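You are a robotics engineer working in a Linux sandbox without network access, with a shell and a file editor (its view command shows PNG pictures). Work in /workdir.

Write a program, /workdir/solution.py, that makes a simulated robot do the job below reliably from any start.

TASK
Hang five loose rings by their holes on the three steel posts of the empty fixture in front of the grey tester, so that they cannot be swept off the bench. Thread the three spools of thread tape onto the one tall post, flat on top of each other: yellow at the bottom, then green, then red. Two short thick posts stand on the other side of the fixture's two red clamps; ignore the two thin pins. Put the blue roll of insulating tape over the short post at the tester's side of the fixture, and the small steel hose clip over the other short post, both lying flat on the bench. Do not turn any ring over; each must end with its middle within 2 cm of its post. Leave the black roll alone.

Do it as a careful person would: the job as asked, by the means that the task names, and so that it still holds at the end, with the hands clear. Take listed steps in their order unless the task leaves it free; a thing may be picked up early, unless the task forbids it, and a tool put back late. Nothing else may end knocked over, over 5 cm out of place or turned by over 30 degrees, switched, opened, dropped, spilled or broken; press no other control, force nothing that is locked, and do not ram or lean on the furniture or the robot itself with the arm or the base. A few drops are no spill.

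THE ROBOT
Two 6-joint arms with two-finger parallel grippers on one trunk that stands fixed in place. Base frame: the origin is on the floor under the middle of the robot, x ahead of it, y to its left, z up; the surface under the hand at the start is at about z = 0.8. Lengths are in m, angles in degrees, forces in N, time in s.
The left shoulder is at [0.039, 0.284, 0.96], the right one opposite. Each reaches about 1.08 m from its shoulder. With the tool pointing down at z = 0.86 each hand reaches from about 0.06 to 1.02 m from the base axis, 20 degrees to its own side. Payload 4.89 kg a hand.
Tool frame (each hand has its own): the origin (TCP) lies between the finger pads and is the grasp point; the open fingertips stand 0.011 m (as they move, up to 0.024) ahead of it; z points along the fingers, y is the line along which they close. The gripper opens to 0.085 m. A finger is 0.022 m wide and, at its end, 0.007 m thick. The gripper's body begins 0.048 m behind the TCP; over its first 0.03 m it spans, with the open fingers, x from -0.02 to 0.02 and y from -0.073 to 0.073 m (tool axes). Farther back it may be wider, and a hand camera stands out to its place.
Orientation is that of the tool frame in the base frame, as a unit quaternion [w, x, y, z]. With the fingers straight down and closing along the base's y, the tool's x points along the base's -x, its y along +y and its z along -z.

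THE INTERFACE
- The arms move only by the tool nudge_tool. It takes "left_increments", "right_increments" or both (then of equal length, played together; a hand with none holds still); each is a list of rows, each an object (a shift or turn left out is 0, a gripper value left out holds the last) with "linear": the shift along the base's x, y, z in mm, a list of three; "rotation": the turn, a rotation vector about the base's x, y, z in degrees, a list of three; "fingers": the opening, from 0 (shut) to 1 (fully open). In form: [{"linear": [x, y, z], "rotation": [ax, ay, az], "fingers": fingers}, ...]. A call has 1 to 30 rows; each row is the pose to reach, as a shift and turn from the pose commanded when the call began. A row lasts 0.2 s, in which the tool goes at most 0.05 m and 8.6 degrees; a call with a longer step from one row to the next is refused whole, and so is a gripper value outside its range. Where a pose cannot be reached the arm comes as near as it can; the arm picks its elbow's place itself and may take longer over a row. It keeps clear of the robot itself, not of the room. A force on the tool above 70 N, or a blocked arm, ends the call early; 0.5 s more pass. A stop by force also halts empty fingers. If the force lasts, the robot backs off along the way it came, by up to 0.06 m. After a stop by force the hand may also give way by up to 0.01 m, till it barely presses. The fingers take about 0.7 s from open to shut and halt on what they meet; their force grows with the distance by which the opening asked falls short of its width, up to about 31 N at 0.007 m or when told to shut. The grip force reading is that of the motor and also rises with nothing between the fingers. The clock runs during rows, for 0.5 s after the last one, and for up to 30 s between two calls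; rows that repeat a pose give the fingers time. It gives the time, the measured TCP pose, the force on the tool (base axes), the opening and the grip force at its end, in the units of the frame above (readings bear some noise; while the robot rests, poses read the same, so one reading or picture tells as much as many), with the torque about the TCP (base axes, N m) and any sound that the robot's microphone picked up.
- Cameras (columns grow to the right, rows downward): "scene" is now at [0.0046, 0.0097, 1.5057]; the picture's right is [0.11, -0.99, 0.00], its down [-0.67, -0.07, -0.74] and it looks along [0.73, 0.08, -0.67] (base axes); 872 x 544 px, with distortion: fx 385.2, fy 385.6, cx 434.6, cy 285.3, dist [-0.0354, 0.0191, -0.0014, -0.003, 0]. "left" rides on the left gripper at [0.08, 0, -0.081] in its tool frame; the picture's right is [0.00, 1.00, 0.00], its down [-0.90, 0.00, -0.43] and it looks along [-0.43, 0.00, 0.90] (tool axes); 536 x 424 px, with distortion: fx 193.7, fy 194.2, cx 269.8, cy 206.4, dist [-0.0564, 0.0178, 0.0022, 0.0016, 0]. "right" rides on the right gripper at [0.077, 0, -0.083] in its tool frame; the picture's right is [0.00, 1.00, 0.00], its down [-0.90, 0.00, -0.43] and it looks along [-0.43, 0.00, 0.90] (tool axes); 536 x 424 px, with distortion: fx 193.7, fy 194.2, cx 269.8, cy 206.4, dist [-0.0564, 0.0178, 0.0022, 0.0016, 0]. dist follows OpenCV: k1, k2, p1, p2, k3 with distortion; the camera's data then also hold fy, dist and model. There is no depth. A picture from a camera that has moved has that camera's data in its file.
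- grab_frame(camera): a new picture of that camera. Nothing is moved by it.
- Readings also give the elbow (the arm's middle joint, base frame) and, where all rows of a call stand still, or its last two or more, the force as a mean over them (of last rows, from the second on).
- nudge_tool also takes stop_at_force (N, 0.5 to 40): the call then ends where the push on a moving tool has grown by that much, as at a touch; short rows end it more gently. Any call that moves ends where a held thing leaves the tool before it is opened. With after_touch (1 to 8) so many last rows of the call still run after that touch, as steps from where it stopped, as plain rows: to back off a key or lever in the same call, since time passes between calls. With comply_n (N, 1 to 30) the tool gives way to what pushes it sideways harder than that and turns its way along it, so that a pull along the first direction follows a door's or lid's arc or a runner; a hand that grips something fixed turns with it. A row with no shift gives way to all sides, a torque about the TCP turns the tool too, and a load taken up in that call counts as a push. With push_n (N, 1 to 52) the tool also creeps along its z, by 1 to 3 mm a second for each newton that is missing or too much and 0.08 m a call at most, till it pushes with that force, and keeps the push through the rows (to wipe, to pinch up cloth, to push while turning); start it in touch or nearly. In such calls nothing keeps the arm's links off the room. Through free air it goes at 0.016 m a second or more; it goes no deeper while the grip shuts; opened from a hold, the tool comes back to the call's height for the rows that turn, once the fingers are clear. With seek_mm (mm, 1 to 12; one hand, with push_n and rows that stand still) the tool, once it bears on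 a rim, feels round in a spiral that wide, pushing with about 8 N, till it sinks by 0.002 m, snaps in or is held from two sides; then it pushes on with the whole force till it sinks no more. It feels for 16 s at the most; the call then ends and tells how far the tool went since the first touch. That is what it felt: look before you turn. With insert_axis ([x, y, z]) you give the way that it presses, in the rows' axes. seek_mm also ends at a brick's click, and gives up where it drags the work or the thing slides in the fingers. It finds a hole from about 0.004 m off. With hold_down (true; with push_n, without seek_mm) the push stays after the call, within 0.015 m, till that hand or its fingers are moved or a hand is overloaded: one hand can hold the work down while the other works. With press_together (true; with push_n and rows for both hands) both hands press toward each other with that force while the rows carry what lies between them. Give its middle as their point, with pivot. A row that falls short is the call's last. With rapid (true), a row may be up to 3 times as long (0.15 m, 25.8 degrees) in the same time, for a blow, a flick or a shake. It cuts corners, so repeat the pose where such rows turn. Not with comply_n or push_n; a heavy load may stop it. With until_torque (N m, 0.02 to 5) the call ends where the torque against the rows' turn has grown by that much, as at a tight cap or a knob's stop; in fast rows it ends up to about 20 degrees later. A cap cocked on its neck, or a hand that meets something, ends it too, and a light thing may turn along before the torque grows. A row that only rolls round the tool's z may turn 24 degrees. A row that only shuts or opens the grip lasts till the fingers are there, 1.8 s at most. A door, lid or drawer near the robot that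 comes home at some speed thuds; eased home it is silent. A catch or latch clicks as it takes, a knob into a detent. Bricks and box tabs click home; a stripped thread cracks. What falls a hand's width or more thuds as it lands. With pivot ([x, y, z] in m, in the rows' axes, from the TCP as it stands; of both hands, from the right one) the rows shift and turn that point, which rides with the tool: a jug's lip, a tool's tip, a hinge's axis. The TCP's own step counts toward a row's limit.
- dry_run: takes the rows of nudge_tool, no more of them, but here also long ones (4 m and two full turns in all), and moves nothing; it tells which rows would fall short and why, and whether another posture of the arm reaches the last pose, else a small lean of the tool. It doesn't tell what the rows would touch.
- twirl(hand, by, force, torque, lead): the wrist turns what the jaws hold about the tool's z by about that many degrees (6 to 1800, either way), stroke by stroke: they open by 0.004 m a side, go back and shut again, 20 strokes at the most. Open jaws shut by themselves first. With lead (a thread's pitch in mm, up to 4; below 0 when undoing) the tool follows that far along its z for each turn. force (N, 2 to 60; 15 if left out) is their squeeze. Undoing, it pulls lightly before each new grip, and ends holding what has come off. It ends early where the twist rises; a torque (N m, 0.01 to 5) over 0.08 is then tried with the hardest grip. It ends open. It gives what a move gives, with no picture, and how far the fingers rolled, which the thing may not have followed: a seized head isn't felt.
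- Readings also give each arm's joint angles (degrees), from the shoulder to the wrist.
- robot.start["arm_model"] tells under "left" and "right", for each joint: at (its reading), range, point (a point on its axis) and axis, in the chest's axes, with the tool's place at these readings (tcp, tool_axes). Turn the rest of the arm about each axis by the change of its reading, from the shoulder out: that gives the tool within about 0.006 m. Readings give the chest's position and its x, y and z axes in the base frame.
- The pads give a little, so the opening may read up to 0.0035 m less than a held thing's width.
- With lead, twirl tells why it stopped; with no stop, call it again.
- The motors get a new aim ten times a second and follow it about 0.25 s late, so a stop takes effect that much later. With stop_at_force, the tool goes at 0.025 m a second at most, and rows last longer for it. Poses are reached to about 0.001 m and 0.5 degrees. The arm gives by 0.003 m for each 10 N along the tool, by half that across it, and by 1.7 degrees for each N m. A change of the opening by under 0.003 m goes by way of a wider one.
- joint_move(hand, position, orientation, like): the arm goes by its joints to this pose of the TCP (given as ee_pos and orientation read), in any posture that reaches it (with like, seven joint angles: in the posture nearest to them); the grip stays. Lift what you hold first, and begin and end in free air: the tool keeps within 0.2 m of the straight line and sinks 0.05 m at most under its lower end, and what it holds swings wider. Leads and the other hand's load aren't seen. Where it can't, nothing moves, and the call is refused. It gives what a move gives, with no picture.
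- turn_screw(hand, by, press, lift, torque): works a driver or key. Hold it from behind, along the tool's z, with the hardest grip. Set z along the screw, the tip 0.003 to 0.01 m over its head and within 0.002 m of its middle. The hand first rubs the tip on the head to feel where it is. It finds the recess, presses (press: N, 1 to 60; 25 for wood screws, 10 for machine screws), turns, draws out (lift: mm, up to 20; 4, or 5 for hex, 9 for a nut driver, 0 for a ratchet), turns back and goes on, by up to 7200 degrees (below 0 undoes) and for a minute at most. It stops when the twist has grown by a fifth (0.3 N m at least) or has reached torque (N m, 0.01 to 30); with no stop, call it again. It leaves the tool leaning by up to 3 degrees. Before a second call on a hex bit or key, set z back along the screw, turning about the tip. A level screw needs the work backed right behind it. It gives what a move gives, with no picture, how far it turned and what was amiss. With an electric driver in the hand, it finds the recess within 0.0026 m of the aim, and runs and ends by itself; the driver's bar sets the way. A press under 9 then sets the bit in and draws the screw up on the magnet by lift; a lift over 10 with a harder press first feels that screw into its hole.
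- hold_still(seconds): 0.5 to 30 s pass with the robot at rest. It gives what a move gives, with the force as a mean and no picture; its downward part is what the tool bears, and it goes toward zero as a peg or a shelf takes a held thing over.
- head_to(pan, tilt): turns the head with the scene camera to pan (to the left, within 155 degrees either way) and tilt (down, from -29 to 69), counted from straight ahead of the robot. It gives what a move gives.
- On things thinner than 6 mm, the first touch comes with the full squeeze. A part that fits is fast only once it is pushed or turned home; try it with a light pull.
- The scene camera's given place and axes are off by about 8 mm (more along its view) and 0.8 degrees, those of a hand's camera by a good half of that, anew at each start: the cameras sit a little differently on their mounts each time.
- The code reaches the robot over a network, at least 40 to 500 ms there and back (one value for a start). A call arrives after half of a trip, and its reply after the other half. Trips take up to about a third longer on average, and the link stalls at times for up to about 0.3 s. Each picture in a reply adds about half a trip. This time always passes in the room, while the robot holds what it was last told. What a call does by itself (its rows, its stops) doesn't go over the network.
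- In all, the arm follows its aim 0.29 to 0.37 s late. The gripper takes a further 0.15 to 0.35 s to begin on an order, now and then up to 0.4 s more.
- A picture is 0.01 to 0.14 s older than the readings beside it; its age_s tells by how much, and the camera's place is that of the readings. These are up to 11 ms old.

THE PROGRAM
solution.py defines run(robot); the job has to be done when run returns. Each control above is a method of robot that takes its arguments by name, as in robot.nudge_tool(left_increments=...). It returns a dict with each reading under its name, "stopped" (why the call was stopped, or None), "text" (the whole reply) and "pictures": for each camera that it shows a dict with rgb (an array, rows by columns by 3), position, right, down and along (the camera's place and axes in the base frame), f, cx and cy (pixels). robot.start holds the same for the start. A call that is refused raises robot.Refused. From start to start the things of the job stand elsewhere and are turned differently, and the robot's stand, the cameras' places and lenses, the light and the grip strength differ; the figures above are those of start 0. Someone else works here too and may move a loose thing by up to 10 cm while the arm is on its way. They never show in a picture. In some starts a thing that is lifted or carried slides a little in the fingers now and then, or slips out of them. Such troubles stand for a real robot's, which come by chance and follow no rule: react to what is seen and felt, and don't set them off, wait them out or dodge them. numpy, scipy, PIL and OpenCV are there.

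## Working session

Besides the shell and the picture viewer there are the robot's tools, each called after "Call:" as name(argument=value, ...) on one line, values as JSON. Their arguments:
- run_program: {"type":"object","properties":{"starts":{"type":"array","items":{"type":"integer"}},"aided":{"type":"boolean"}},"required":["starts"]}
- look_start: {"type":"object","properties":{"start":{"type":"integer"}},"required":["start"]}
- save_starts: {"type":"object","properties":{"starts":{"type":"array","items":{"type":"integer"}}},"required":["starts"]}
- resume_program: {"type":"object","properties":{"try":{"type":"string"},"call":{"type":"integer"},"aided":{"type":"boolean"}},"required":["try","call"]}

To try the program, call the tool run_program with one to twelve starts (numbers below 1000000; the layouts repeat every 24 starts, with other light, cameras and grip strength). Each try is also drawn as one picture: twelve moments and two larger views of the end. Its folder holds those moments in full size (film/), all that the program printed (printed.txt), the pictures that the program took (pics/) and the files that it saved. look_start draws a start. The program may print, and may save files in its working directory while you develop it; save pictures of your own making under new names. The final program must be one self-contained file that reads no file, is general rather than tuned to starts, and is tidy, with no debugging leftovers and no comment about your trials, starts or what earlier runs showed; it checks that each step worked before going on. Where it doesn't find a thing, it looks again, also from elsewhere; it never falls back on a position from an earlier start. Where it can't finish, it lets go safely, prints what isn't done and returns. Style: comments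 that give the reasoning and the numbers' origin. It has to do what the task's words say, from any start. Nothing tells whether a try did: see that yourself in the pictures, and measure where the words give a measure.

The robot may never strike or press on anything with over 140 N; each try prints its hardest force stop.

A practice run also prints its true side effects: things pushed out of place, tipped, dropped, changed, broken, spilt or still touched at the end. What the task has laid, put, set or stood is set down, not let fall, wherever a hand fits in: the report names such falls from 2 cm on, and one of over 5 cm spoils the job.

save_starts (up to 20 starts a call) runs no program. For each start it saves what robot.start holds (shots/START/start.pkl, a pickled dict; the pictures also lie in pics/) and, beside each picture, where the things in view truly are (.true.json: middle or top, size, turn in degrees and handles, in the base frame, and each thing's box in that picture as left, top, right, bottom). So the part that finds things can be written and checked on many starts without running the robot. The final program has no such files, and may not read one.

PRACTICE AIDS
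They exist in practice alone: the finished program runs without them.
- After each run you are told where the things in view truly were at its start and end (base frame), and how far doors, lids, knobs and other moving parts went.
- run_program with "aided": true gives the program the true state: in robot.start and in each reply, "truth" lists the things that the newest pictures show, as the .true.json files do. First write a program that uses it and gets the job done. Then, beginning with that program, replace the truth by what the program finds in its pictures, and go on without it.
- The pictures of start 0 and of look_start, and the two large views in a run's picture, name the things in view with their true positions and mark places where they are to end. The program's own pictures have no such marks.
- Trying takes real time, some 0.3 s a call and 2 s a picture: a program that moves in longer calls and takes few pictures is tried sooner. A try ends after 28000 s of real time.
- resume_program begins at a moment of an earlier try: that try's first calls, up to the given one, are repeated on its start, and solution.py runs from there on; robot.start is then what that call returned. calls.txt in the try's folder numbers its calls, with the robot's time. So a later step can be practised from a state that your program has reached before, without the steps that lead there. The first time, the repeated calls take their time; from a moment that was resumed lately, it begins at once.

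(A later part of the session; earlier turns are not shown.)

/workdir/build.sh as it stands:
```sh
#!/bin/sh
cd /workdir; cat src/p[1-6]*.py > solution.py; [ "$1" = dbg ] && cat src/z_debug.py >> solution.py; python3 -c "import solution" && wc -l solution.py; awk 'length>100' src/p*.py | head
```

```bash
cd /workdir; cat src/p3_find.py src/p4_arm.py
```

```text
# ------------------------------------------------------------------------ finding things

def find_fixture(views, bench):
    """Likely (origin, yaw) of the fixture, best first.

    It shows as two red handles at their height and distance, each with a steel foot, and bare
    bench between them; the other fixtures hold pumps. Its x is taken to point away from us.
    """
    step = 0.004
    grid = ground_grid((0.75, 0), 0.5, step, bench)
    red = mean_seen((np.clip(v.sample("red", grid + HANDLE[2] * UP) / 60, 0, 1) for v in views), 2)
    solid = mean_seen((1 - v.sample("bench", grid + CLAMP_FOOT[2] * UP) for v in views), 2)
    # A handle is a small red spot; red all round it would be a bin or the spool.
    handle = np.maximum(cv2.blur(red, (4, 4)) - cv2.blur(red, (15, 15)), 0)
    foot, bare = cv2.blur(solid, (6, 6)), 1 - cv2.blur(solid, (12, 12))
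    clues = [(handle, HANDLE), (foot, CLAMP_FOOT), (bare, (0.02, 0.05, 0))]
    yaws = np.arange(-45, 46, 2.5)
    scores = np.array([np.prod([
        ndimage.shift(image, side * (turn(yaw) @ where)[:2] / step, order=1)
        for image, where in clues for side in (1, -1)], 0) for yaw in yaws])
    return [(grid[cell], yaws[scores[:, cell[0], cell[1]].argmax()])
            for cell in peaks(scores.max(0), 15, 0.002)]


def find_post(views, guess, within):
    """The middle of a post's top near `guess`, or None: a pale disc that all views share."""
    step = 0.00025
    grid = ground_grid(guess, within + 0.009, step, guess[2])
    radius = np.linalg.norm(ground_grid((0, 0), 0.008, step, 0), axis=-1)
    disc = np.clip((POST_RADIUS - radius) / 0.002 + 0.4, 0, 1)
    score = mean_seen(correlate(view.sample("pale", grid), disc, radius < 0.008, 8)
                      for view in views)
    score[np.linalg.norm(grid - guess, axis=-1) > within] = 0
    best = np.unravel_index(score.argmax(), score.shape)
    return grid[best] if score[best] > 0.55 else None


def fixture_pose(posts):
    """The fixture's (origin, yaw) from its posts' tops, or None if they are not its pattern."""
    model, seen = (np.array([tops[name] for name in POSTS]) for tops in (POSTS, posts))
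    a, b = ((tops - tops.mean(0)) @ (1, 1j, 0) for tops in (model, seen))
    yaw = np.degrees(np.angle(np.vdot(a, b)))
    origins = seen - model @ turn(yaw).T
    return (origins.mean(0), yaw) if np.ptp(origins, axis=0).max() < 0.005 else None


def rim_score(image, step):
    """How plainly the clip's thin bright rim runs round each point, in grey levels.

    The rim must outshine the shaded hole on every spoke, and what lies outside on two thirds of
    them; the screw takes up the rest.
    """
    def at(radius):
        shifts = (-radius / step * heading(angle)[1::-1] for angle in range(0, 360, 30))
        return np.array([cv2.warpAffine(image, np.c_[np.eye(2), shift], image.shape[::-1],
                                        borderValue=np.nan) for shift in shifts])

    rim = at(0.0092)
    over_hole, over_outside = np.sort(rim - at(0.0045), 0), np.sort(rim - at(0.0135), 0)
    return np.minimum(over_hole[0], over_outside[4])


def spot_ring(ring, view, guess, within):
    """Rough places of what looks like this ring near `guess`, best first."""
    step = 0.001 if ring.is_clip else 0.002
    grid = ground_grid(guess, within + 0.035, step, guess[2])
    image = view.sample(ring.tint, grid)
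    image[view.footprint(grid) > COARSE] = np.nan
    if ring.is_clip:
        score, least = rim_score(cv2.GaussianBlur(image, (3, 3), 0.7), step), 2
    else:
        if ring.tint != "pale":  # even out the colour, which glare bleaches in places
            image = np.clip(image, 0, 45)
        (inner, _), (outer, _) = ring.marks
        radius = np.linalg.norm(ground_grid((0, 0), outer + 0.007, step, 0), axis=-1)
        band = np.clip(np.minimum(radius - inner, outer - radius) / 0.003 + 0.5, 0, 1)
        score, least = correlate(image, band, radius < outer + 0.007, 6), 0.4
    score = np.where(np.linalg.norm(grid - guess, axis=-1) < within, np.nan_to_num(score), 0)
    return [grid[cell] for cell in peaks(score, int(0.02 / step), least)]


def tilted(tilt):
    """The axes of a ring whose top is tilted by this level rotation vector (radians)."""
    return Rotation.from_rotvec([tilt[0], tilt[1], 0]).as_matrix()


def trace_marks(ring, view, place, tilt, search):
    """Points on a ring's marks found along 48 spokes: (points, radii, spokes in view)."""
    spokes = np.array([heading(a) for a in np.arange(0, 360, 7.5)]) @ tilted(tilt).T
    step = 0.0002
    blur = 0.8 * np.linalg.norm(place - view.camera()[0]) / view.picture["f"] / step  # 0.8 px
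    pad = int(3 * blur) + 1
    offsets = np.arange(-round(search / step) - pad, round(search / step) + pad + 1) * step
    points, radii, in_view = [np.empty((0, 3))], [[]], 0
    for radius, kind in ring.marks:
        rays = place + spokes[:, None] * (radius + offsets)[:, None]
        values = view.sample(ring.tint, rays)
        if kind:
            response = kind * blur * ndimage.gaussian_filter1d(values, blur, order=1, truncate=3)
        else:
            response = (ndimage.gaussian_filter1d(values, 0.5 * blur, truncate=3)
                        - ndimage.gaussian_filter1d(values, 1.5 * blur, truncate=2))
        response = response[:, pad:-pad]
        in_view += np.isfinite(response[:, response.shape[1] // 2]).sum()
        response = np.nan_to_num(response)
        best, rows = response.argmax(1), np.arange(len(spokes))
        good = (response[rows, best] > 3) & (best > 0) & (best < response.shape[1] - 1)  # grain: 1
        points.append(rays[rows, best + pad][good])
        radii.append(np.full(good.sum(), radius))
    return np.vstack(points), np.concatenate(radii), in_view


FLAT = (1, 1, 1e-5, 1e-4, 1e-4)  # priors for a ring that is known to lie flat at its height
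TIPPED = (1, 1, 1e-5, 0.3, 0.3)
LOOSE = (1, 1, 0.01, 0.3, 0.3)
ASKEW = np.radians(8)  # a fitted tilt scatters by up to half of this


def fit_ring(ring, views, guess, freedom=FLAT, tilt=(0, 0)):
    """Fit a ring's marks in the views: (place, tilt, the share of its outline that fits).

    `freedom` says how far x, y, z (m) and the two tilts (radians) may well be from the guess.
    """
    start = np.r_[guess, tilt]

    def misses(pose):  # in units of a third of a pixel, about the scatter of a traced point
        normal, parts = tilted(pose[3:])[:, 2], []
        for view, (points, radii, _) in zip(views, traced):
            spokes = view.on_plane(points, pose[:3], normal) - pose[:3]
            length = np.linalg.norm(spokes, axis=1)
            ends = [view.pixels(pose[:3] + spokes * scale[:, None])
                    for scale in (radii / length, np.ones_like(length))]
            parts.append(3 * np.sign(length - radii) * np.linalg.norm(ends[1] - ends[0], axis=1))
        return np.concatenate(parts)

    def cost(pose):  # the traced points get a Cauchy loss, the priors a plain one
        miss = misses(pose)
        return np.r_[np.sign(miss) * np.sqrt(2 * np.log1p(miss ** 2 / 2)), (pose - start) / freedom]

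    pose = start
    for search in (0.0035, 0.0025, 0.002):
        traced = [trace_marks(ring, view, pose[:3], pose[3:], search) for view in views]
        if sum(len(points) for points, _, _ in traced) < 12:
            return pose[:3], pose[3:], 0.0
        pose = least_squares(cost, pose, x_scale=(1, 1, 1, 40, 40), method="lm", ftol=1e-3).x
    in_view = max(sum(count for _, _, count in traced), 24 * len(ring.marks))
    return pose[:3], pose[3:], (np.abs(misses(pose)) < 2.5).sum() / in_view


def best_fit(ring, views, guesses, freedom):
    return max((fit_ring(ring, views, guess, freedom) for guess in guesses), key=lambda fit: fit[2])


def screw_yaw(view, place):
    """The way from the clip's middle to its screw, and how well the screw shows there."""
    out, side = np.meshgrid(spaced(0.0105, 0.021, 0.0005), spaced(-0.018, 0.018, 0.0005))
    local = np.stack([out.ravel(), side.ravel(), np.full(out.size, -0.001)], -1)
    (near, far), (left, right) = CLIP_SCREW
    screw = ((out < far) & (out > near) & (side > left) & (side < right)).ravel()
    yaws = np.arange(-180, 180, 2.0)
    steel = -view.sample("blue", place + np.array([local @ turn(yaw).T for yaw in yaws]))
    pale = view.sample("pale", place + np.array([local @ turn(yaw).T for yaw in yaws]))
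    looks = np.nan_to_num(np.clip(steel + 0.45, 0, 0.35) / 0.35 * np.clip(pale / 110, 0, 1))
    score = looks[:, screw].mean(1) - looks[:, ~screw].mean(1)
    return yaws[score.argmax()], score.max()


def is_blue(view, place):
    """Whether the tape round a roll's core is blue rather than black."""
    tape = view.sample("blue", place + drum(0.0255, 0, 0)[None])
    return np.isfinite(tape).any() and np.nanmedian(tape) > 0.24


def find_ring(ring, view, guess, within):
    """Look for a ring near `guess`; note where and how it lies, and tell whether it was seen."""
    spots, sightings = spot_ring(ring, view, guess, within)[:12], []
    if within < 0.02:  # the guess is as good as a spot
        spots.append(guess)
    for spot in spots:
        place, _, share = fit_ring(ring, [view], spot)
        tilt, yaw = np.zeros(2), 0.0
        if share < 0.8 and view.footprint(spot) < FINE:  # it may lean or lie on something
            raised, leaning, better = fit_ring(ring, [view], spot, LOOSE)
            leans = np.linalg.norm(leaning) > ASKEW
            if better > max(share + 0.2, 0.65) and (leans or abs(raised[2] - spot[2]) > 0.005):
                place, tilt, share = raised, leaning * leans, better - 0.1
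        # Rings fit with 0.55 to 1 of their outline, other things with under 0.4.
        least = 0.5
        if ring.is_clip:
            yaw, plain = screw_yaw(view, place)
            share *= min(plain / 0.55, 1)
            if ring.place is None or np.linalg.norm(place - ring.place) > 0.002:
                least = 0.72  # in a new place: screws and nuts can pass for it with up to 0.65
        elif ring.tint == "pale" and is_blue(view, place) != ("blue" in ring.name):
            continue
        if share > least:
            sightings.append((share, place, tilt, yaw))
        if share > 0.8:
            break
    if sightings:
        _, ring.place, ring.tilt, ring.yaw = max(sightings, key=lambda sighting: sighting[0])
    return bool(sightings)


def still_there(ring, view):
    """Whether a close view shows a flat ring within 4 mm of its place, which is then refined."""
    place, _, share = fit_ring(ring, [view], ring.place)
    if share > 0.55 and np.linalg.norm(place - ring.place) < 0.004:
        ring.place = place
        return True
    yaw, plain = screw_yaw(view, ring.place)  # in shade the clip's rim fades, but not its screw
    return ring.is_clip and plain > 0.4 and abs(wrap(yaw - ring.yaw)) < 15


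LOWEST_MAPPED = 0.025


def map_heights(views, grid):
    """The height of whatever stands 25 mm or more over each point of the bench.

    A spot in the air is free if some view sees bare bench through it. Lower things cannot be
    told from stains this way, but the hand travels above them and comes down by feel.
    """
    bare = [view.sample("bench", grid) for view in views]
    outline = cv2.convexHull(cv2.findNonZero((mean_seen(bare) > 0.9).astype(np.uint8)))
    on_bench = cv2.erode(cv2.fillConvexPoly(np.zeros(grid.shape[:2], np.uint8), outline, 1),
                         np.ones((7, 7), np.uint8), borderValue=0) > 0
    step = grid[1, 0, 0] - grid[0, 0, 0]
    heights, standing = np.zeros(grid.shape[:2]), on_bench.copy()
    for height in np.arange(LOWEST_MAPPED, 0.25, 0.005):
        spots, witnesses = grid + height * UP, 0
        for view in views:
            if view.camera()[0][2] < spots[0, 0, 2] + 0.03:
                continue
            through = view.sample("bench", spots)
            standing &= ~(through > 0.99)
            if not heights.any():  # sights that end beside the bench prove nothing
                ends = (view.on_plane(spots, grid[0, 0]) - grid[0, 0])[..., :2] / step
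                witnesses += np.isfinite(through) & ndimage.map_coordinates(
                    on_bench, np.moveaxis(ends, -1, 0), order=0)
        if not heights.any():
            standing &= witnesses >= 2
        heights[standing] = height + 0.005
    return heights


# --------------------------------------------------------------------------------- arms

# Lengths of a row. The arm stops 0.3 s late, so at CREEP a touch ends with some 6 N more.
FAST, SLOW, CREEP = 0.030, 0.005, 0.0012
TOUCH, BUMP = 3, 5  # forces that end a guarded move; the readings scatter by 0.5 N


def along(corners, step):
    """Poses on the way through these corners, at most `step` and 5.5 degrees apart."""
    path = []
    for a, b in zip(corners, corners[1:]):
        count = int(max(np.linalg.norm((b - a)[:3]) / step, np.abs(b - a)[3:].sum() / 5.5)) + 1
        path.extend(np.linspace(a, b, count + 1)[1:])


def shifted(pose, shift):
    return pose + np.r_[shift, 0, 0]


def placed(points, pose):
    """Points of the tool frame in the base frame."""
    return pose[:3] + points @ tool_axes(*pose[3:]).T


class Load:
    """A ring in the fingers: the width that is gripped, and its place in the tool frame."""

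    def __init__(self, ring, width, grip):
        self.ring, self.width, self.lean = ring, width, grip[4]
        self.place = (ring.place - grip[:3]) @ tool_axes(*grip[3:])
        self.body = ring.body() @ tool_axes(*grip[3:])

    def points(self):
        return self.place + self.body

    def pose_at(self, place, yaw):
        """The pose of the hand that brings the ring to `place`."""
        return np.r_[place - tool_axes(yaw, self.lean) @ self.place, yaw, self.lean]


class Arm:
    """One arm with its hand and camera. A pose is (x, y, z, yaw, lean) of the TCP."""

    def __init__(self, robot, side):
        self.robot, self.side = robot, side
        self.sign = 1 if side == "left" else -1
        self.mount = np.zeros(6)
        self.views = []  # of the survey
        self.posts = {}  # as this hand's camera sees them
        self.load = None
        self.way_out = []  # the poses by which it leaves a tight place
        self.read(robot.start)
        self.pose, self.aim_axes = np.zeros(5), self.axes
        self.trust_readings(1)

    def read(self, reply):
        w, x, y, z = reply[self.side + "_orientation"]
        self.tcp = np.array(reply[self.side + "_ee_pos"])
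        self.axes = Rotation.from_quat([x, y, z, w]).as_matrix()
        self.gap = reply[self.side + "_finger_gap"]

    def trust_readings(self, share):
        """Move our idea of the commanded pose, which rows count from, toward the measured one."""
        off = Rotation.from_matrix(self.axes @ self.aim_axes.T).as_rotvec()
        self.aim_axes = Rotation.from_rotvec(share * off).as_matrix() @ self.aim_axes
        yaw = np.degrees(np.arctan2(-self.aim_axes[0, 1], self.aim_axes[1, 1]))
        self.pose = np.r_[self.pose[:3] + share * (self.tcp - self.pose[:3]),
                          self.pose[3] + wrap(yaw - self.pose[3]),
                          np.degrees(np.arcsin(-self.aim_axes[2, 0]))]

    def nudge(self, rows, **options):
        try:
            reply = self.robot.nudge_tool(**{self.side + "_increments": rows}, **options)
        except self.robot.Refused as refusal:
            raise Trouble(f"a move was refused: {refusal}") from refusal
        self.read(reply)
        return reply["stopped"]

    def glide(self, corners, step=FAST, guard=None):
        """Go through these poses; tell whether the hand got there untouched."""
        path = along([self.pose, *corners], step)
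        for part in np.array_split(path, -(-len(path) // 29)):
            rows = [{"linear": (1000 * (pose - self.pose)[:3]).tolist(),
                     "rotation": Rotation.from_matrix(tool_axes(*pose[3:]) @ self.aim_axes.T)
                     .as_rotvec(degrees=True).tolist()} for pose in part]
            rows.append(rows[-1])  # lets the arm settle
            stopped = self.nudge(rows, **({"stop_at_force": guard} if guard else {}))
            short = np.linalg.norm(self.tcp - part[-1, :3]) > 0.006
            # Each call lands about 0.5 mm off by chance, so a reading counts for a part only.
            self.pose, self.aim_axes = part[-1], tool_axes(*part[-1, 3:])
            self.trust_readings(1 if stopped or short else 0.2)
            self.check_load()
            if stopped:
                return False
            if short:
                raise Trouble(f"the {self.side} arm fell short")
        return True

    def go(self, corners, step=FAST, guard=None):
        """Go through poses where nothing should be touched."""
        if not self.glide(corners, step, guard):
            raise Trouble(f"the {self.side} hand touched something on its way")

    def set_gap(self, gap):
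        if abs(gap - self.gap) > 0.003:  # a smaller change would open wider first
            self.nudge([{"fingers": float(min(gap / OPEN, 1))}])

    def feel_for_hole(self):
        """Bear down lightly and feel round in a spiral until the load sinks and bears again."""
        self.nudge([{"linear": [0, 0, 0]}] * 3, push_n=6, seek_mm=5, insert_axis=[0, 0, -1])
        self.trust_readings(1)
        self.check_load()

    def holds(self):
        """Whether something keeps the fingers from shutting as far as they were told."""
        return self.gap > self.load.ring.squeeze + 0.003

    def check_load(self):
        if self.load and not self.holds():
            raise Trouble(f"the {self.load.ring.name} left the fingers")

    def load_place(self):
        return self.tcp + self.axes @ self.load.place

    def look(self):
        picture = self.robot.grab_frame(camera=self.side)["pictures"][self.side]
        return View(picture, self.mount, self.tcp, self.axes, self.gap)

    def reaches(self, pose, spare=0.010):
        """Whether the pose is in reach. The lengths are those of robot.start["arm_model"]."""
        fingers = tool_axes(*pose[3:])[:, 2]
        wrist = pose[:3] - 0.242 * fingers - (0.06, 0.42 * self.sign, 0.96)
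        distance = np.hypot(*wrist[:2])
        if distance < 0.28:
            return False
        # The links lie in an upright plane, 0.134 m beside the wrist, and stretch to 0.817 m.
        course = np.degrees(np.arctan2(wrist[1], wrist[0])
                            + self.sign * np.arcsin(0.134 / distance))
        link = np.array([-fingers[2], fingers @ heading(course)])
        out, up = (wrist @ heading(course), wrist[2]) - 0.1 * link / np.linalg.norm(link)
        # Below the shoulder the wrist's housing would come down among the things on the bench.
        return np.hypot(out, up) < 0.817 - spare and up > 0 and abs(pose[3] - course) < 165

    def within_reach(self, pose):
        """The pose, drawn toward the arm's own side of the bench until it is in reach."""
        home = np.r_[0.55, 0.25 * self.sign, pose[2:]]
        return next((p for p in np.linspace(pose, home, 40) if self.reaches(p)), home)
```

```bash
cd /workdir; cat src/p5_plan.py
```

```text
# ----------------------------------------------------------------------------- planning

HOVER = 0.05  # how far over its grip the hand looks at a ring
TIGHT, AMPLE = 0.005, 0.010  # room round the hand; shapes are sampled every 4 to 7 mm
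CELL = 0.005  # of the maps
SWERVES = (-0.18, -0.12, -0.06, 0.06, 0.12, 0.18)

Way = namedtuple("Way", "room poses load")  # poses lead in to a ring's place, and out again
NO_WAY = Way(-1.0, None, None)
NO_POINTS = np.empty((0, 3))


def grips(ring, lean):
    """The (pose, width) of each way to grip a ring from outside, fingertips 2 mm off its base."""
    if ring.is_clip:  # across the band with the pads clear of the screw's head, or over the screw
        options = [(ring.yaw + a, 0.019, -0.004) for a in (0, 180)]
        options += [(ring.yaw + a, 0.026, 0.0035) for a in (90, 270)]
    else:
        options = [(yaw, 2 * ring.radius, 0) for yaw in range(0, 360, 10)]
    if not ring.flat():  # only its level diameter can be gripped
        level = np.degrees(np.arctan2(ring.tilt[1], ring.tilt[0]))
        options = sorted(options, key=lambda o: abs(np.cos(np.radians(o[0] - level))))[:2]
    c, s = np.cos(np.radians(lean)), np.sin(np.radians(lean))
    for yaw, width, offset in options:
        tip = tip_ahead(width)
        # A leaning pad comes low only at its rear corner, so the ring is taken nearer to that.
        behind = tip * s - PAD_HALF_WIDTH * c * lean / 60
        above = tip * c + PAD_HALF_WIDTH * s + 0.002 - ring.height
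        tcp = ring.place + offset * heading(ring.yaw) - behind * heading(yaw) + above * UP
        for whole_turn in (-360, 0, 360):
            yield np.r_[tcp, wrap(yaw) + whole_turn, lean], width


class Bench:
    """What stands where on the bench, and the ways of a hand between it."""

    def __init__(self, z, rings):
        self.z, self.rings = z, rings
        self.grid = ground_grid((0.7, 0), 0.6, CELL, z)
        self.heights = np.zeros(self.grid.shape[:2])
        self.bare = np.zeros(self.grid.shape[:2], bool)
        self.solids = np.array([[2.0, 0, z]])  # begins with one far point, so never empty
        self.doubtful = NO_POINTS  # what is mapped but may well be air
        self.felt = NO_POINTS  # where the fingertips last met something unseen

    def cells(self, points):
        index = np.round((points - self.grid[0, 0])[..., :2] / CELL).astype(int)
        return tuple(np.moveaxis(np.clip(index, 0, len(self.grid) - 1), -1, 0))

    def distances(self, points):
        """How far each point of the map lies beside the nearest of these points."""
        free = np.ones(self.grid.shape[:2], bool)
        free[self.cells(points)] = False
        return ndimage.distance_transform_edt(free) * CELL

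    def map_bare(self, views):
        self.bare = mean_seen(view.sample("bench", self.grid) for view in views) > 0.6

    def map_things(self, views, origin, yaw):
        """Map the fixture from its known shape and all else from the views."""
        fixture = np.vstack([clamp_points()] + [drum(POST_RADIUS, -top[2], 0) + top
                                                for top in POSTS.values()])
        fixture = origin + fixture @ turn(yaw).T
        heights = map_heights(views, self.grid)
        heights[self.distances(np.vstack([fixture, *self.ring_points()])) < 0.018] = 0
        # Steel mirrors the bench and is taken for air in places: close the gaps, add a rim.
        closed = ndimage.grey_closing(heights, 7)
        self.heights = ndimage.grey_dilation(closed, 3)
        # Stains and leads are mapped up to 45 mm high, and beside a tall thing up to 60 mm.
        # They are flown over, but a hand may come down among them by feel.
        self.solids = np.vstack([fixture, self.columns(closed, 0.0625)])
        self.doubtful = self.columns(self.heights, 0.0475)

    def columns(self, heights, lowest):
        """Points that fill a height map wherever it is higher than `lowest`."""
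        return np.vstack([self.grid[heights > max(z, lowest)] + z * UP
                          for z in np.arange(0, 0.25, CELL)])

    def ring_points(self, but=None):
        return [ring.place + ring.body() for ring in self.rings
                if ring.place is not None and ring is not but]

    def on_post(self, ring, place):
        offset = self.solids - place
        return ((np.hypot(offset[:, 0], offset[:, 1]) < ring.hole) & (offset[:, 2] < 0)).any()

    def obstacles(self, ring, place, more):
        """All that is near `place` but the ring, what it lies on, and a post in its hole."""
        points = np.vstack([self.solids, *more, *self.ring_points(but=ring)])
        beside = np.linalg.norm((points - place)[:, :2], axis=1)
        return points[(beside >= ring.hole * self.on_post(ring, place)) & (beside < 0.3)
                      & (points[:, 2] > place[2] - ring.height + 0.002)]

    def best_way(self, arm, ring, place, options, more, picking):
        """The roomiest way to one of the (pose, load) options, or an ample one with less turning.

        The hand comes straight down. To pick it may also come down short of the place and then
        in along the bench, which gets it under a clamp's lever.
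        """
        things = self.obstacles(ring, place, more)
        for_hand = for_ring = cKDTree(things)
        if picking:  # what the ring touches already does not keep it from being taken away
            apart = cKDTree(place + ring.body()).query(things)[0]
            for_ring = cKDTree(things[apart > 0.008])
        options = sorted((option for option in options if arm.reaches(option[0])),
                         key=lambda option: (option[1].width, abs(option[0][3] - arm.pose[3])))
        best = NO_WAY
        for back in (0, 0.06) if picking and not self.on_post(ring, place) else (0,):
            for pose, load in options:
                foot = shifted(pose, 0.003 * UP - back * heading(pose[3]))
                poses, room = [shifted(foot, HOVER * UP), foot, pose], AMPLE
                hand = np.vstack([hand_points(load.width + PLAY), hand_points(load.width)])
                checks = ((for_hand, hand, 0), (for_ring, load.points(), 0.002))
                for spot in [pose, *along(poses[::-1], 0.012), shifted(foot, 2 * HOVER * UP)]:
                    for tree, points, bonus in checks:
                        near = tree.query(placed(points, spot), distance_upper_bound=AMPLE)[0]
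                        room = min(room, near.min() + bonus)
                    if room <= max(best.room, TIGHT):
                        break
                if room > max(best.room, TIGHT) and arm.reaches(poses[0]):
                    best = Way(room, poses, load)
                if best.room == AMPLE:
                    return best
        return best

    def way_to_pick(self, arm, ring, lean, more):
        options = [(pose, Load(ring, width, pose)) for pose, width in grips(ring, lean)]
        return self.best_way(arm, ring, ring.place, options, more, picking=True)

    def way_to_put(self, arm, load, place):
        options = [(load.pose_at(place, yaw), load) for yaw in range(-220, 221, 10)]
        return self.best_way(arm, load.ring, place, options, [self.doubtful], picking=False)

    def plan(self, ring, seat, arms):
        """The arm and the way to take a ring, and whether it can go to its seat in that grip.

        An upright hand and the first arm are best; a leaning hand reaches farther and gets
        under things. What is not sure to be in the way is heeded for as long as that leaves a
        way. None if no hand can get at the ring.
        """
        best, merit = None, -1
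        for more in ([self.felt, self.doubtful], [self.felt], []):
            for lean, arm in product(range(0, 55, 5), arms):
                drawback = 0.0001 * lean + 0.001 * arms.index(arm)  # counted as lost room
                if AMPLE - drawback <= merit:
                    continue
                pick = self.way_to_pick(arm, ring, lean, more)
                if pick is NO_WAY:
                    continue
                put = self.way_to_put(arm, pick.load, seat)
                direct = put is not NO_WAY and ring.flat()
                value = (min(pick.room, put.room) if direct else pick.room - 0.003) - drawback
                if value > merit:
                    best, merit = (arm, pick, direct), value
            if best:
                break
        return best

    def free_spots(self, near, room, but=None):
        """Points of bare bench with this much room round them, the nearest first."""
        taken = np.vstack([self.grid[~self.bare], self.solids, *self.ring_points(but)])
        spots = self.grid[::4, ::4][self.distances(taken)[::4, ::4] > room]
        return spots[np.argsort(np.linalg.norm((spots - near)[:, :2], axis=1))]

    def skyline(self, but):
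        """How high a point of the hand must be over each cell, with 1 cm to spare all round."""
        tops, points = self.z + self.heights, np.vstack([self.solids, *self.ring_points(but)])
        np.maximum.at(tops, self.cells(points), points[:, 2])
        tops = cv2.dilate(tops, cv2.getStructuringElement(cv2.MORPH_ELLIPSE, (5, 5)))
        return np.maximum(tops + 0.010, self.z + LOWEST_MAPPED + 0.003)

    def route(self, arm, goal, points):
        """Poses from the hand's pose to over `goal` that keep these tool points clear.

        A ring is carried round tall things rather than over them, and no higher than it has to
        be, so that it cannot fall far.
        """
        skyline, start, routes = self.skyline(arm.load and arm.load.ring), arm.pose, []
        aside = np.cross(UP, (goal - start)[:3])
        aside /= np.linalg.norm(aside) + 1e-9
        for share, swerve in [(0.5, 0), *product((0, 0.25, 0.5, 0.75), SWERVES)]:
            via = shifted(start + share * (goal - start), swerve * aside)
            path = np.vstack([start, along([start, via, goal], 0.01)])
            needs = np.array([(skyline[self.cells(p)] - p[:, 2]).max() + pose[2]
                              for pose in path for p in [placed(points, pose)]])
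            keep = [0, -1] if arm.load else slice(None)
            needs[keep] = np.maximum(needs[keep], path[keep, 2])
            steps = np.arange(len(path))
            ramps = needs - 0.01 * np.maximum(np.abs(steps[:, None] - steps) - 1, 0)
            path[:, 2] = ramps.max(1)
            if all(arm.reaches(pose, 0.003) for pose in path[1:]):
                routes.append((np.sum(path[:, 2] - self.z) + 2 * abs(swerve), path))
        if not routes:
            raise Trouble(f"there is no clear way for the {arm.side} hand")
        return min(routes, key=lambda route: route[0])[1]
```

```bash
cd /workdir; cat src/p6_job.py
```

```text
# ------------------------------------------------------------------------------ the job

STATED_BENCH = 0.8
SURVEY = [(0.47, 0.27, 0), (0.49, 0.05, 0), (0.78, 0.05, 0), (0.75, 0.27, -30)]  # x, y, yaw
ROUND_FIXTURE = [(40, 0), (-20, 15), (-80, 15), (-140, 0)]  # yaw, lean; both for the left hand


class Job:
    def __init__(self, robot):
        self.arms = [Arm(robot, "left"), Arm(robot, "right")]
        self.rings = make_rings()
        self.wanted = [ring for ring in self.rings if ring.post]
        self.bench = Bench(STATED_BENCH, self.rings)

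    # Getting about

    def travel(self, arm, goal):
        """Bring a hand over `goal`, with the other one out of its way. Low down it goes by feel."""
        for other in self.arms:
            if other is not arm:
                self.park(other)
        self.follow_route(arm, goal)

    def follow_route(self, arm, goal):
        points = hand_points(round(arm.gap, 3))
        if arm.load:
            points = np.vstack([points, arm.load.points()])
        path = self.bench.route(arm, goal, points)
        for low, part in groupby(path, lambda pose: pose[2] < self.bench.z + 0.13):
            part = list(part)
            arm.go(part if low else part[:-1:3] + part[-1:], guard=BUMP if low else None)

    def park(self, arm):
        beside_trunk = np.array([0.36, 0.52 * arm.sign, self.bench.z + 0.32, 0, 0])
        if np.linalg.norm((arm.pose - beside_trunk)[:3]) > 0.02:
            self.follow_route(arm, beside_trunk)

    def view_from(self, arm, x, y, height, yaw, lean=0):
        self.travel(arm, arm.within_reach(np.array([x, y, self.bench.z + height, yaw, lean])))
        arm.set_gap(OPEN)
        return arm.look()

    def sweep(self, arm, yaw=0, height=0.24):
        """Views of the arm's half of the bench; turning the hand shifts what its fingers hide."""
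        return [self.view_from(arm, x, arm.sign * y, height, arm.sign * (turned + yaw))
                for x, y, turned in SURVEY]

    # Getting to know the bench

    def survey(self):
        for yaw in (0, -70):
            for arm in self.arms:
                arm.views += self.sweep(arm, yaw)
            views = [view for arm in self.arms for view in arm.views]
            self.feel_bench(self.arms[1], views)
            for origin, facing in find_fixture(views, self.bench.z)[:2]:
                if all(self.measure_fixture(arm, origin, facing) for arm in self.arms[::-1]):
                    return self.map_bench()
        raise Trouble("the empty fixture with its three posts was not found")

    def feel_bench(self, arm, views):
        """Take the bench's height from a light touch with the shut fingers on a bare spot."""
        self.bench.map_bare(views)
        for spot in self.bench.free_spots((0.55, 0.1 * arm.sign, 0), 0.06)[:40:10]:
            over = np.r_[spot + (tip_ahead(0) + 0.03) * UP, 0, 0]
            arm.set_gap(0)
            self.travel(arm, over)
            touched = not arm.glide([shifted(over, -0.06 * UP)], CREEP, TOUCH)
            z = arm.tcp[2] - tip_ahead(0)
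            arm.go([shifted(over, 0.1 * UP)])
            if touched and abs(z - STATED_BENCH) < 0.03:
                self.bench = Bench(z, self.rings)
                return
        raise Trouble("the bench was not felt where it should be")

    def measure_fixture(self, arm, origin, facing):
        """Look at the fixture from four sides, calibrate the camera, and find the posts."""
        x, y, _ = origin + (-0.03, 0.04 * arm.sign, 0)
        close = [self.view_from(arm, x, y, 0.15, arm.sign * yaw, lean)
                 for yaw, lean in ROUND_FIXTURE]
        arm.views += close
        if not calibrate(arm.views[-8:], origin):
            return False
        arm.posts = {name: find_post(close, origin + turn(facing) @ top, 0.018)
                     for name, top in POSTS.items()}
        return all(top is not None for top in arm.posts.values()) and fixture_pose(arm.posts)

    def map_bench(self):
        views = [view for arm in self.arms for view in arm.views]
        for ring in self.rings:
            self.sight(ring, *views)
        self.bench.map_bare(views)
        self.bench.map_things(views, *fixture_pose(self.arms[0].posts))

    # Keeping track of the rings

    def arms_for(self, ring):
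        """The arms, with the one on the side of the ring's post first."""
        return self.arms if ring.post == "tall" else self.arms[::-1]

    def level(self, ring, where):
        """The place of a ring that lies flat on the bench there."""
        return np.r_[where[:2], self.bench.z + ring.height]

    def seat(self, ring, arm):
        """The place of a ring that hangs on its post."""
        if ring.under:
            return self.seat(ring.under, arm) + ring.height * UP
        return self.level(ring, arm.posts[ring.post])

    def at_post(self, ring):
        top = self.arms_for(ring)[0].posts[ring.post]
        return ring.place is not None and np.hypot(*(ring.place - top)[:2]) < ring.hole

    def sight(self, ring, *views):
        """Bring a ring's place up to date; tell whether one of the views shows it."""
        for view in views:
            if ring.place is not None and find_ring(ring, view, ring.place, 0.01):
                return True
            around = 0.12 + view.tcp[2] - self.bench.z  # about as far as a view is sharp enough
            if find_ring(ring, view, self.level(ring, view.tcp), around):
                return True
        return False

    def glance(self, arm, wanted):
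        """Take a picture, for any loose ring may have been moved; tell if it shows this one."""
        view = arm.look()
        for ring in self.rings:
            if ring is not wanted and not ring.hung:
                self.sight(ring, view)
        return self.sight(wanted, view)

    def search(self, ring):
        """Look for a ring from three sides of its last place, and then all over the bench."""
        if ring.place is not None:
            arm, (x, y, _) = self.arms[int(ring.place[1] < 0)], ring.place
            for yaw in (-90, 20, -150):
                if self.sight(ring, self.view_from(arm, x, y, 0.15, arm.sign * yaw)):
                    return
        for yaw, arm in product((-70, 0), self.arms):
            if self.sight(ring, *self.sweep(arm, yaw, 0.2)):
                return
        ring.place = None
        raise Trouble(f"the {ring.name} is nowhere to be seen")

    def inspect(self, ring):
        """Whether a ring lies flat at its seat. Views from two sides give its height to 1 mm."""
        arm = self.arms_for(ring)[0]
        seat = self.seat(ring, arm)
        views = [self.view_from(arm, *seat[:2], 0.13, arm.sign * yaw) for yaw in (20, -110)]
        self.sight(ring, *views)
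        place, tilt, share = best_fit(ring, views, (ring.place, seat, seat + NUT * UP), LOOSE)
        if share < 0.45:
            return False
        ring.place, ring.tilt = place, tilt * (np.linalg.norm(tilt) > ASKEW)
        proud = abs(place[2] - seat[2]) + ring.radius * np.linalg.norm(tilt)
        return self.at_post(ring) and proud < (NUT - 0.001 if ring.is_clip else NUT)

    # Handling a ring

    def approach(self, ring):
        """Hover over a ring until a fresh picture bears out the plan for taking it."""
        arms, looked = self.arms_for(ring), None
        for _ in range(5):
            plan = self.bench.plan(ring, self.seat(ring, arms[0]), arms)
            if plan is None:  # things may lie otherwise than they seemed
                self.search(ring)
                raise Trouble(f"no hand can get at the {ring.name}")
            arm, way, _ = plan
            hover = way.poses[0]
            arm.set_gap(way.load.width + PLAY)
            off = np.abs(hover - arm.pose)
            if arm is looked and off[:3].max() < 0.008 and off[3:].max() < 12:
                return plan
            self.travel(arm, hover)
            arm.go([hover], SLOW, BUMP)
            looked = arm if self.glance(arm, ring) else None
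            if not looked:
                self.search(ring)
        raise Trouble(f"the {ring.name} was never where it had been seen")

    def pick(self, arm, way):
        """Come down round the ring, see that it is still there, grip it and take it out."""
        load, ring, arm.way_out = way.load, way.load.ring, way.poses[-2::-1]
        arm.glide(way.poses, SLOW / 2, TOUCH)
        if np.linalg.norm(arm.tcp - way.poses[-1][:3]) > 0.003:
            hand = placed(hand_points(load.width + PLAY), arm.pose)
            self.bench.felt = hand[hand[:, 2] < hand[:, 2].min() + 0.003]
            arm.way_out = [shifted(arm.pose, 0.003 * UP)] + [
                pose for pose in arm.way_out if pose[2] > arm.tcp[2] - 0.003]
            raise Trouble(f"the fingers touched something short of the {ring.name}")
        view = arm.look()  # a hand that leans far sees the ring edge-on, and only feels it
        if ring.flat() and view.footprint(ring.place) < FINE and not still_there(ring, view):
            raise Trouble(f"the {ring.name} is no longer between the fingers")
        load.place[::2] = ((ring.place - arm.tcp) @ arm.axes)[::2]  # along y the fingers centre it
        arm.set_gap(ring.squeeze)
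        if not -0.0045 < arm.gap - load.width < 0.002:  # the pads give by up to 3.5 mm
            gap = arm.gap
            arm.set_gap(load.width + PLAY)
            raise Trouble(f"the fingers shut to {1000 * gap:.0f} mm on the {ring.name}")
        arm.load, ring.hung, self.bench.felt = load, False, NO_POINTS
        arm.go(arm.way_out[:1], SLOW, BUMP)
        arm.way_out = []

    def measure_load(self, arm):
        """See where the ring sits in the fingers; it may have slid since it was gripped.

        Where the picture does not tell, as when the clip's rim is dull, the touch will.
        """
        ring, expected, view = arm.load.ring, arm.load_place(), arm.look()
        guesses = [expected + shift * arm.axes[:, 0] for shift in (0, -0.004, 0.004)]
        place, tilt, share = best_fit(ring, [view], guesses, FLAT)
        if share < 0.8:  # the clip is too small for one view to give its height
            moved = best_fit(ring, [view], guesses, TIPPED if ring.is_clip else LOOSE)
            if moved[2] > share + 0.15:
                place, tilt, share = moved
        if share < 0.6 or view.footprint(expected) > FINE:
            return
        if np.linalg.norm(tilt) > 2 * ASKEW or abs(place[2] - expected[2]) > 0.01:
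            raise Trouble(f"the {ring.name} has slid too far in the fingers")
        arm.load.place = (place - arm.tcp) @ arm.axes

    def thread(self, arm):
        """Carry the ring to its post and let it down over it."""
        load, ring = arm.load, arm.load.ring
        seat, over = self.seat(ring, arm), arm.posts[ring.post] + (ring.height + 0.008) * UP
        way = self.bench.way_to_put(arm, load, seat)
        if way is NO_WAY:
            raise Trouble(f"there is no room at the post for the {ring.name}")
        yaw = way.poses[-1][3]
        self.travel(arm, load.pose_at(over, yaw))
        for _ in range(3):
            arm.go([load.pose_at(over, yaw)], SLOW, BUMP)
            self.measure_load(arm)
            arm.go([load.pose_at(over - 0.003 * UP, yaw)], SLOW, BUMP)
            self.lower(arm, seat)
            # The other rings have 4 mm of play and more. The clip has 2 mm on the post and 1 mm
            # round the nut at its foot, and is worked over both by feel.
            for _ in range(5 * ring.is_clip):
                if arm.load_place()[2] - seat[2] > NUT / 2:
                    arm.feel_for_hole()
            if arm.load_place()[2] - seat[2] < 2 * NUT:  # on a post's top it would be 22 mm up
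                return self.let_go(arm)
            arm.go([shifted(arm.pose, (over[2] - arm.load_place()[2]) * UP)], SLOW)
        raise Trouble(f"the {ring.name} does not go over its post")

    def set_aside(self, arm):
        """Set the ring down on a free spot, where it lies flat and can be gripped afresh."""
        ring = arm.load.ring
        for spot in self.bench.free_spots(arm.load_place(), ring.radius + 0.045, ring)[:60]:
            place = self.level(ring, spot)
            if not all(a.reaches(np.r_[place + 0.07 * UP, 0, 15]) for a in self.arms):
                continue
            way = self.bench.way_to_put(arm, arm.load, place)
            if way.room == AMPLE:
                self.travel(arm, way.poses[1])
                return self.put_down(arm)
        raise Trouble(f"there is no free spot for the {ring.name}")

    def lower(self, arm, place):
        """Go straight down until the ring bears, at most 5 mm past the height of `place`."""
        drop = max(arm.load_place()[2] - place[2], 0) + 0.005
        arm.glide([shifted(arm.pose, -drop * UP)], CREEP, TOUCH)

    def put_down(self, arm):
        ring = arm.load.ring
        self.lower(arm, self.level(ring, arm.load_place()))
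        self.let_go(arm)
        ring.place = self.level(ring, ring.place)

    def let_go(self, arm):
        load = arm.load
        load.ring.place, load.ring.tilt, arm.load = arm.load_place(), np.zeros(2), None
        arm.set_gap(load.width + PLAY)
        arm.go([shifted(arm.pose, HOVER * UP)], SLOW)

    def recover(self):
        """After trouble: leave a tight place, and put down what is held or note where it fell."""
        for arm in self.arms:
            if arm.load and not arm.holds():
                ring, width = arm.load.ring, arm.load.width
                ring.place, ring.tilt = self.level(ring, arm.load_place()), np.zeros(2)
                if self.at_post(ring):
                    ring.place = self.seat(ring, arm)
                arm.load = None
                arm.set_gap(width + PLAY)
            way_out, arm.way_out = arm.way_out, []
            if way_out:
                arm.go(way_out, SLOW, 3 * BUMP)
            if arm.load:
                self.set_aside(arm)

    def hang(self, ring):
        """Work on a ring until it is seen to hang, or is lost, or ten tries are used up."""
        for tries_left in range(10, -1, -1):
            try:
                self.recover()
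                if ring.place is None:
                    self.search(ring)
                ring.hung = self.at_post(ring) and self.inspect(ring)
                if ring.hung or not tries_left:
                    return
                arm, way, direct = self.approach(ring)
                self.pick(arm, way)
                if direct:
                    self.thread(arm)
                else:
                    self.set_aside(arm)
            except Trouble as trouble:
                print(f"Trouble: {trouble}.")
                if ring.place is None:
                    return

    def hang_all(self):
        """Hang the rings in their order; a second round sees that each is still in its place."""
        for ring in 2 * self.wanted:
            covered = any(other.under is ring and self.at_post(other) for other in self.wanted)
            if not covered and (ring.under is None or ring.under.hung):
                self.hang(ring)

    def finish(self):
        """Leave the hands empty and clear, whatever has happened."""
        for arm in self.arms:
            try:
                if arm.load:
                    self.put_down(arm)
                self.park(arm)
            except Trouble as trouble:
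                print(f"Trouble: {trouble}.")


def run(robot):
    job = Job(robot)
    try:
        job.survey()
        job.hang_all()
        job.recover()
    except Trouble as trouble:
        print(f"Stopped: {trouble}.")
    job.finish()
    left = [ring.name for ring in job.wanted if not ring.hung]
    print(f"Not hung: {', '.join(left)}." if left else "All five rings hang on their posts.")
```

```bash
cd /workdir; ./build.sh dbg; cat src/z_debug.py; cat show.sh
```

```text
1376 solution.py

# ---- development-only logging
import time as _time, pickle as _pickle, traceback as _tb
np.set_printoptions(suppress=True, precision=4, linewidth=200)
_V, _T0, _F, _RT = [], _time.time(), [None], [0]
def _log(*a):
    if _F[0] is None: _F[0] = open("dbg.txt", "w")
    print("%4.0f %4.0f" % (_time.time() - _T0, _RT[0]), *a, file=_F[0], flush=True)
def _wrap(owner, name, after):
    f = owner[name] if isinstance(owner, dict) else getattr(owner, name)
    def g(*a, **k):
        r = f(*a, **k); after(r, *a, **k); return r
    if isinstance(owner, dict): owner[name] = g
    else: setattr(owner, name, g)
def _look(v, arm):
    v.n = len(_V); _V.append((dict(v.picture, rgb=cv2.imencode(".png", v.picture["rgb"])[1]), v.mount, v.tcp, v.axes, v.gap)); _log("look", v.n, arm.side, arm.pose.round(3))
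_wrap(Arm, "look", _look)
def _read(r, arm, reply):
    _RT[0] = reply["t"]
    if reply.get("stopped"): _log("  stop", arm.side, arm.tcp, reply[arm.side + "_ft_force"], arm.gap, reply["stopped"][:90])
    for l in reply.get("text", "").splitlines():
        if "sound" in l.lower(): _log("  ", l[:120])
_wrap(Arm, "read", _read)
_fits = []
_wrap(globals(), "fit_ring", lambda r, ring, views, guess, freedom=FLAT, tilt=0: _fits.append("%s%.2f" % ("F" if freedom is FLAT else "L" if freedom is LOOSE else "T", r[2]) + ("" if freedom is FLAT else "(z%.0f t%.0f)" % ((r[0][2] - guess[2]) * 1000, np.degrees(np.linalg.norm(r[1]))))))
def _fs():
    s = " ".join(_fits[:10]); _fits.clear(); return s
def _fr(r, ring, view, guess, within):
    s = _fs()
    if r or ring is _W[0]: _log("  find", ring.name, round(within, 2), r, ring.place, np.degrees(ring.tilt).round(), ring.yaw, s)
_W = [None]
_wrap(globals(), "find_ring", _fr)
_wrap(globals(), "find_fixture", lambda r, *a: _log("fixture", r))
_wrap(globals(), "calibrate", lambda r, v, m: _log("calibrate", r, v[0].mount[:3] * 1000, np.degrees(v[0].mount[3:])))
_wrap(globals(), "find_post", lambda r, v, g, w: _log("  post", r, None if r is None else (r - g) * 1000))
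_wrap(Bench, "plan", lambda r, b, ring, *a: _log("plan", ring.name, None) if r is None else _log("plan", ring.name, r[0].side, r[1].poses[-1].round(3), "room %.0f w %.0f back %.0f" % (r[1].room * 1000, r[1].load.width * 1000, np.linalg.norm((r[1].poses[0] - r[1].poses[-1])[:2]) * 1000), r[2]))
_wrap(Bench, "route", lambda r, b, arm, *a: arm.load and _log("  route", len(r), "z", np.median(r[:, 2]).round(3), r[:, 2].max().round(3)))
_wrap(Job, "feel_bench", lambda r, job, *a: _log("bench", job.bench.z))
_wrap(Job, "pick", lambda r, job, arm, *a: _log("picked gap", arm.gap, "held", (arm.load.place * 1000).round(1), _fs()))
_wrap(Job, "measure_load", lambda r, job, arm: _log("  load gap", arm.gap, "held", (arm.load.place * 1000).round(1), _fs()))
_wrap(Job, "inspect", lambda r, job, ring: _log("INSPECT", ring.name, r, ((ring.place - job.seat(ring, job.arms_for(ring)[0])) * 1000).round(1), _B[0]))
_B = [None]
def _bf(r, *a): _B[0] = "tilt %.1f share %.2f" % (np.degrees(np.linalg.norm(r[1])), r[2])
_wrap(globals(), "best_fit", _bf)
_wrap(Arm, "feel_for_hole", lambda r, arm: _log("  seek", arm.load_place()))
_lg = Job.let_go
def _let_go(job, arm):
    _log("let go off by", ((arm.load_place() - job.seat(arm.load.ring, arm)) * 1000).round(1)); _lg(job, arm)
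Job.let_go = _let_go
_hang = Job.hang
def _h(job, ring):
    _W[0] = ring; _log("=====", ring.name); _hang(job, ring); _log("hung" if ring.hung else "NOT HUNG", ring.name)
Job.hang = _h
_ti = Trouble.__init__
def _t(self, *a):
    _ti(self, *a); _log("TROUBLE", *a, _fs())
Trouble.__init__ = _t
_run = run
def run(robot):
    try: _run(robot)
    except Exception:
        _log(_tb.format_exc()); raise
    finally:
        _log("end"); _pickle.dump(_V, open("views.pkl", "wb"))
#!/bin/sh
# show.sh RUN [from-pattern] : short log
f=$(ls -d runs/$1*)/dbg.txt
if [ -n "$2" ]; then sed -n "/===== $2/,\$p" $f; else cat $f; fi | grep -vE "find (yellow|green|red|blue|black|hose).* True.*XX" | sed 's/stopped in row//; s/the force on the tool changed by as much as was asked.*/touch/' | cut -c1-${3:-175}
```

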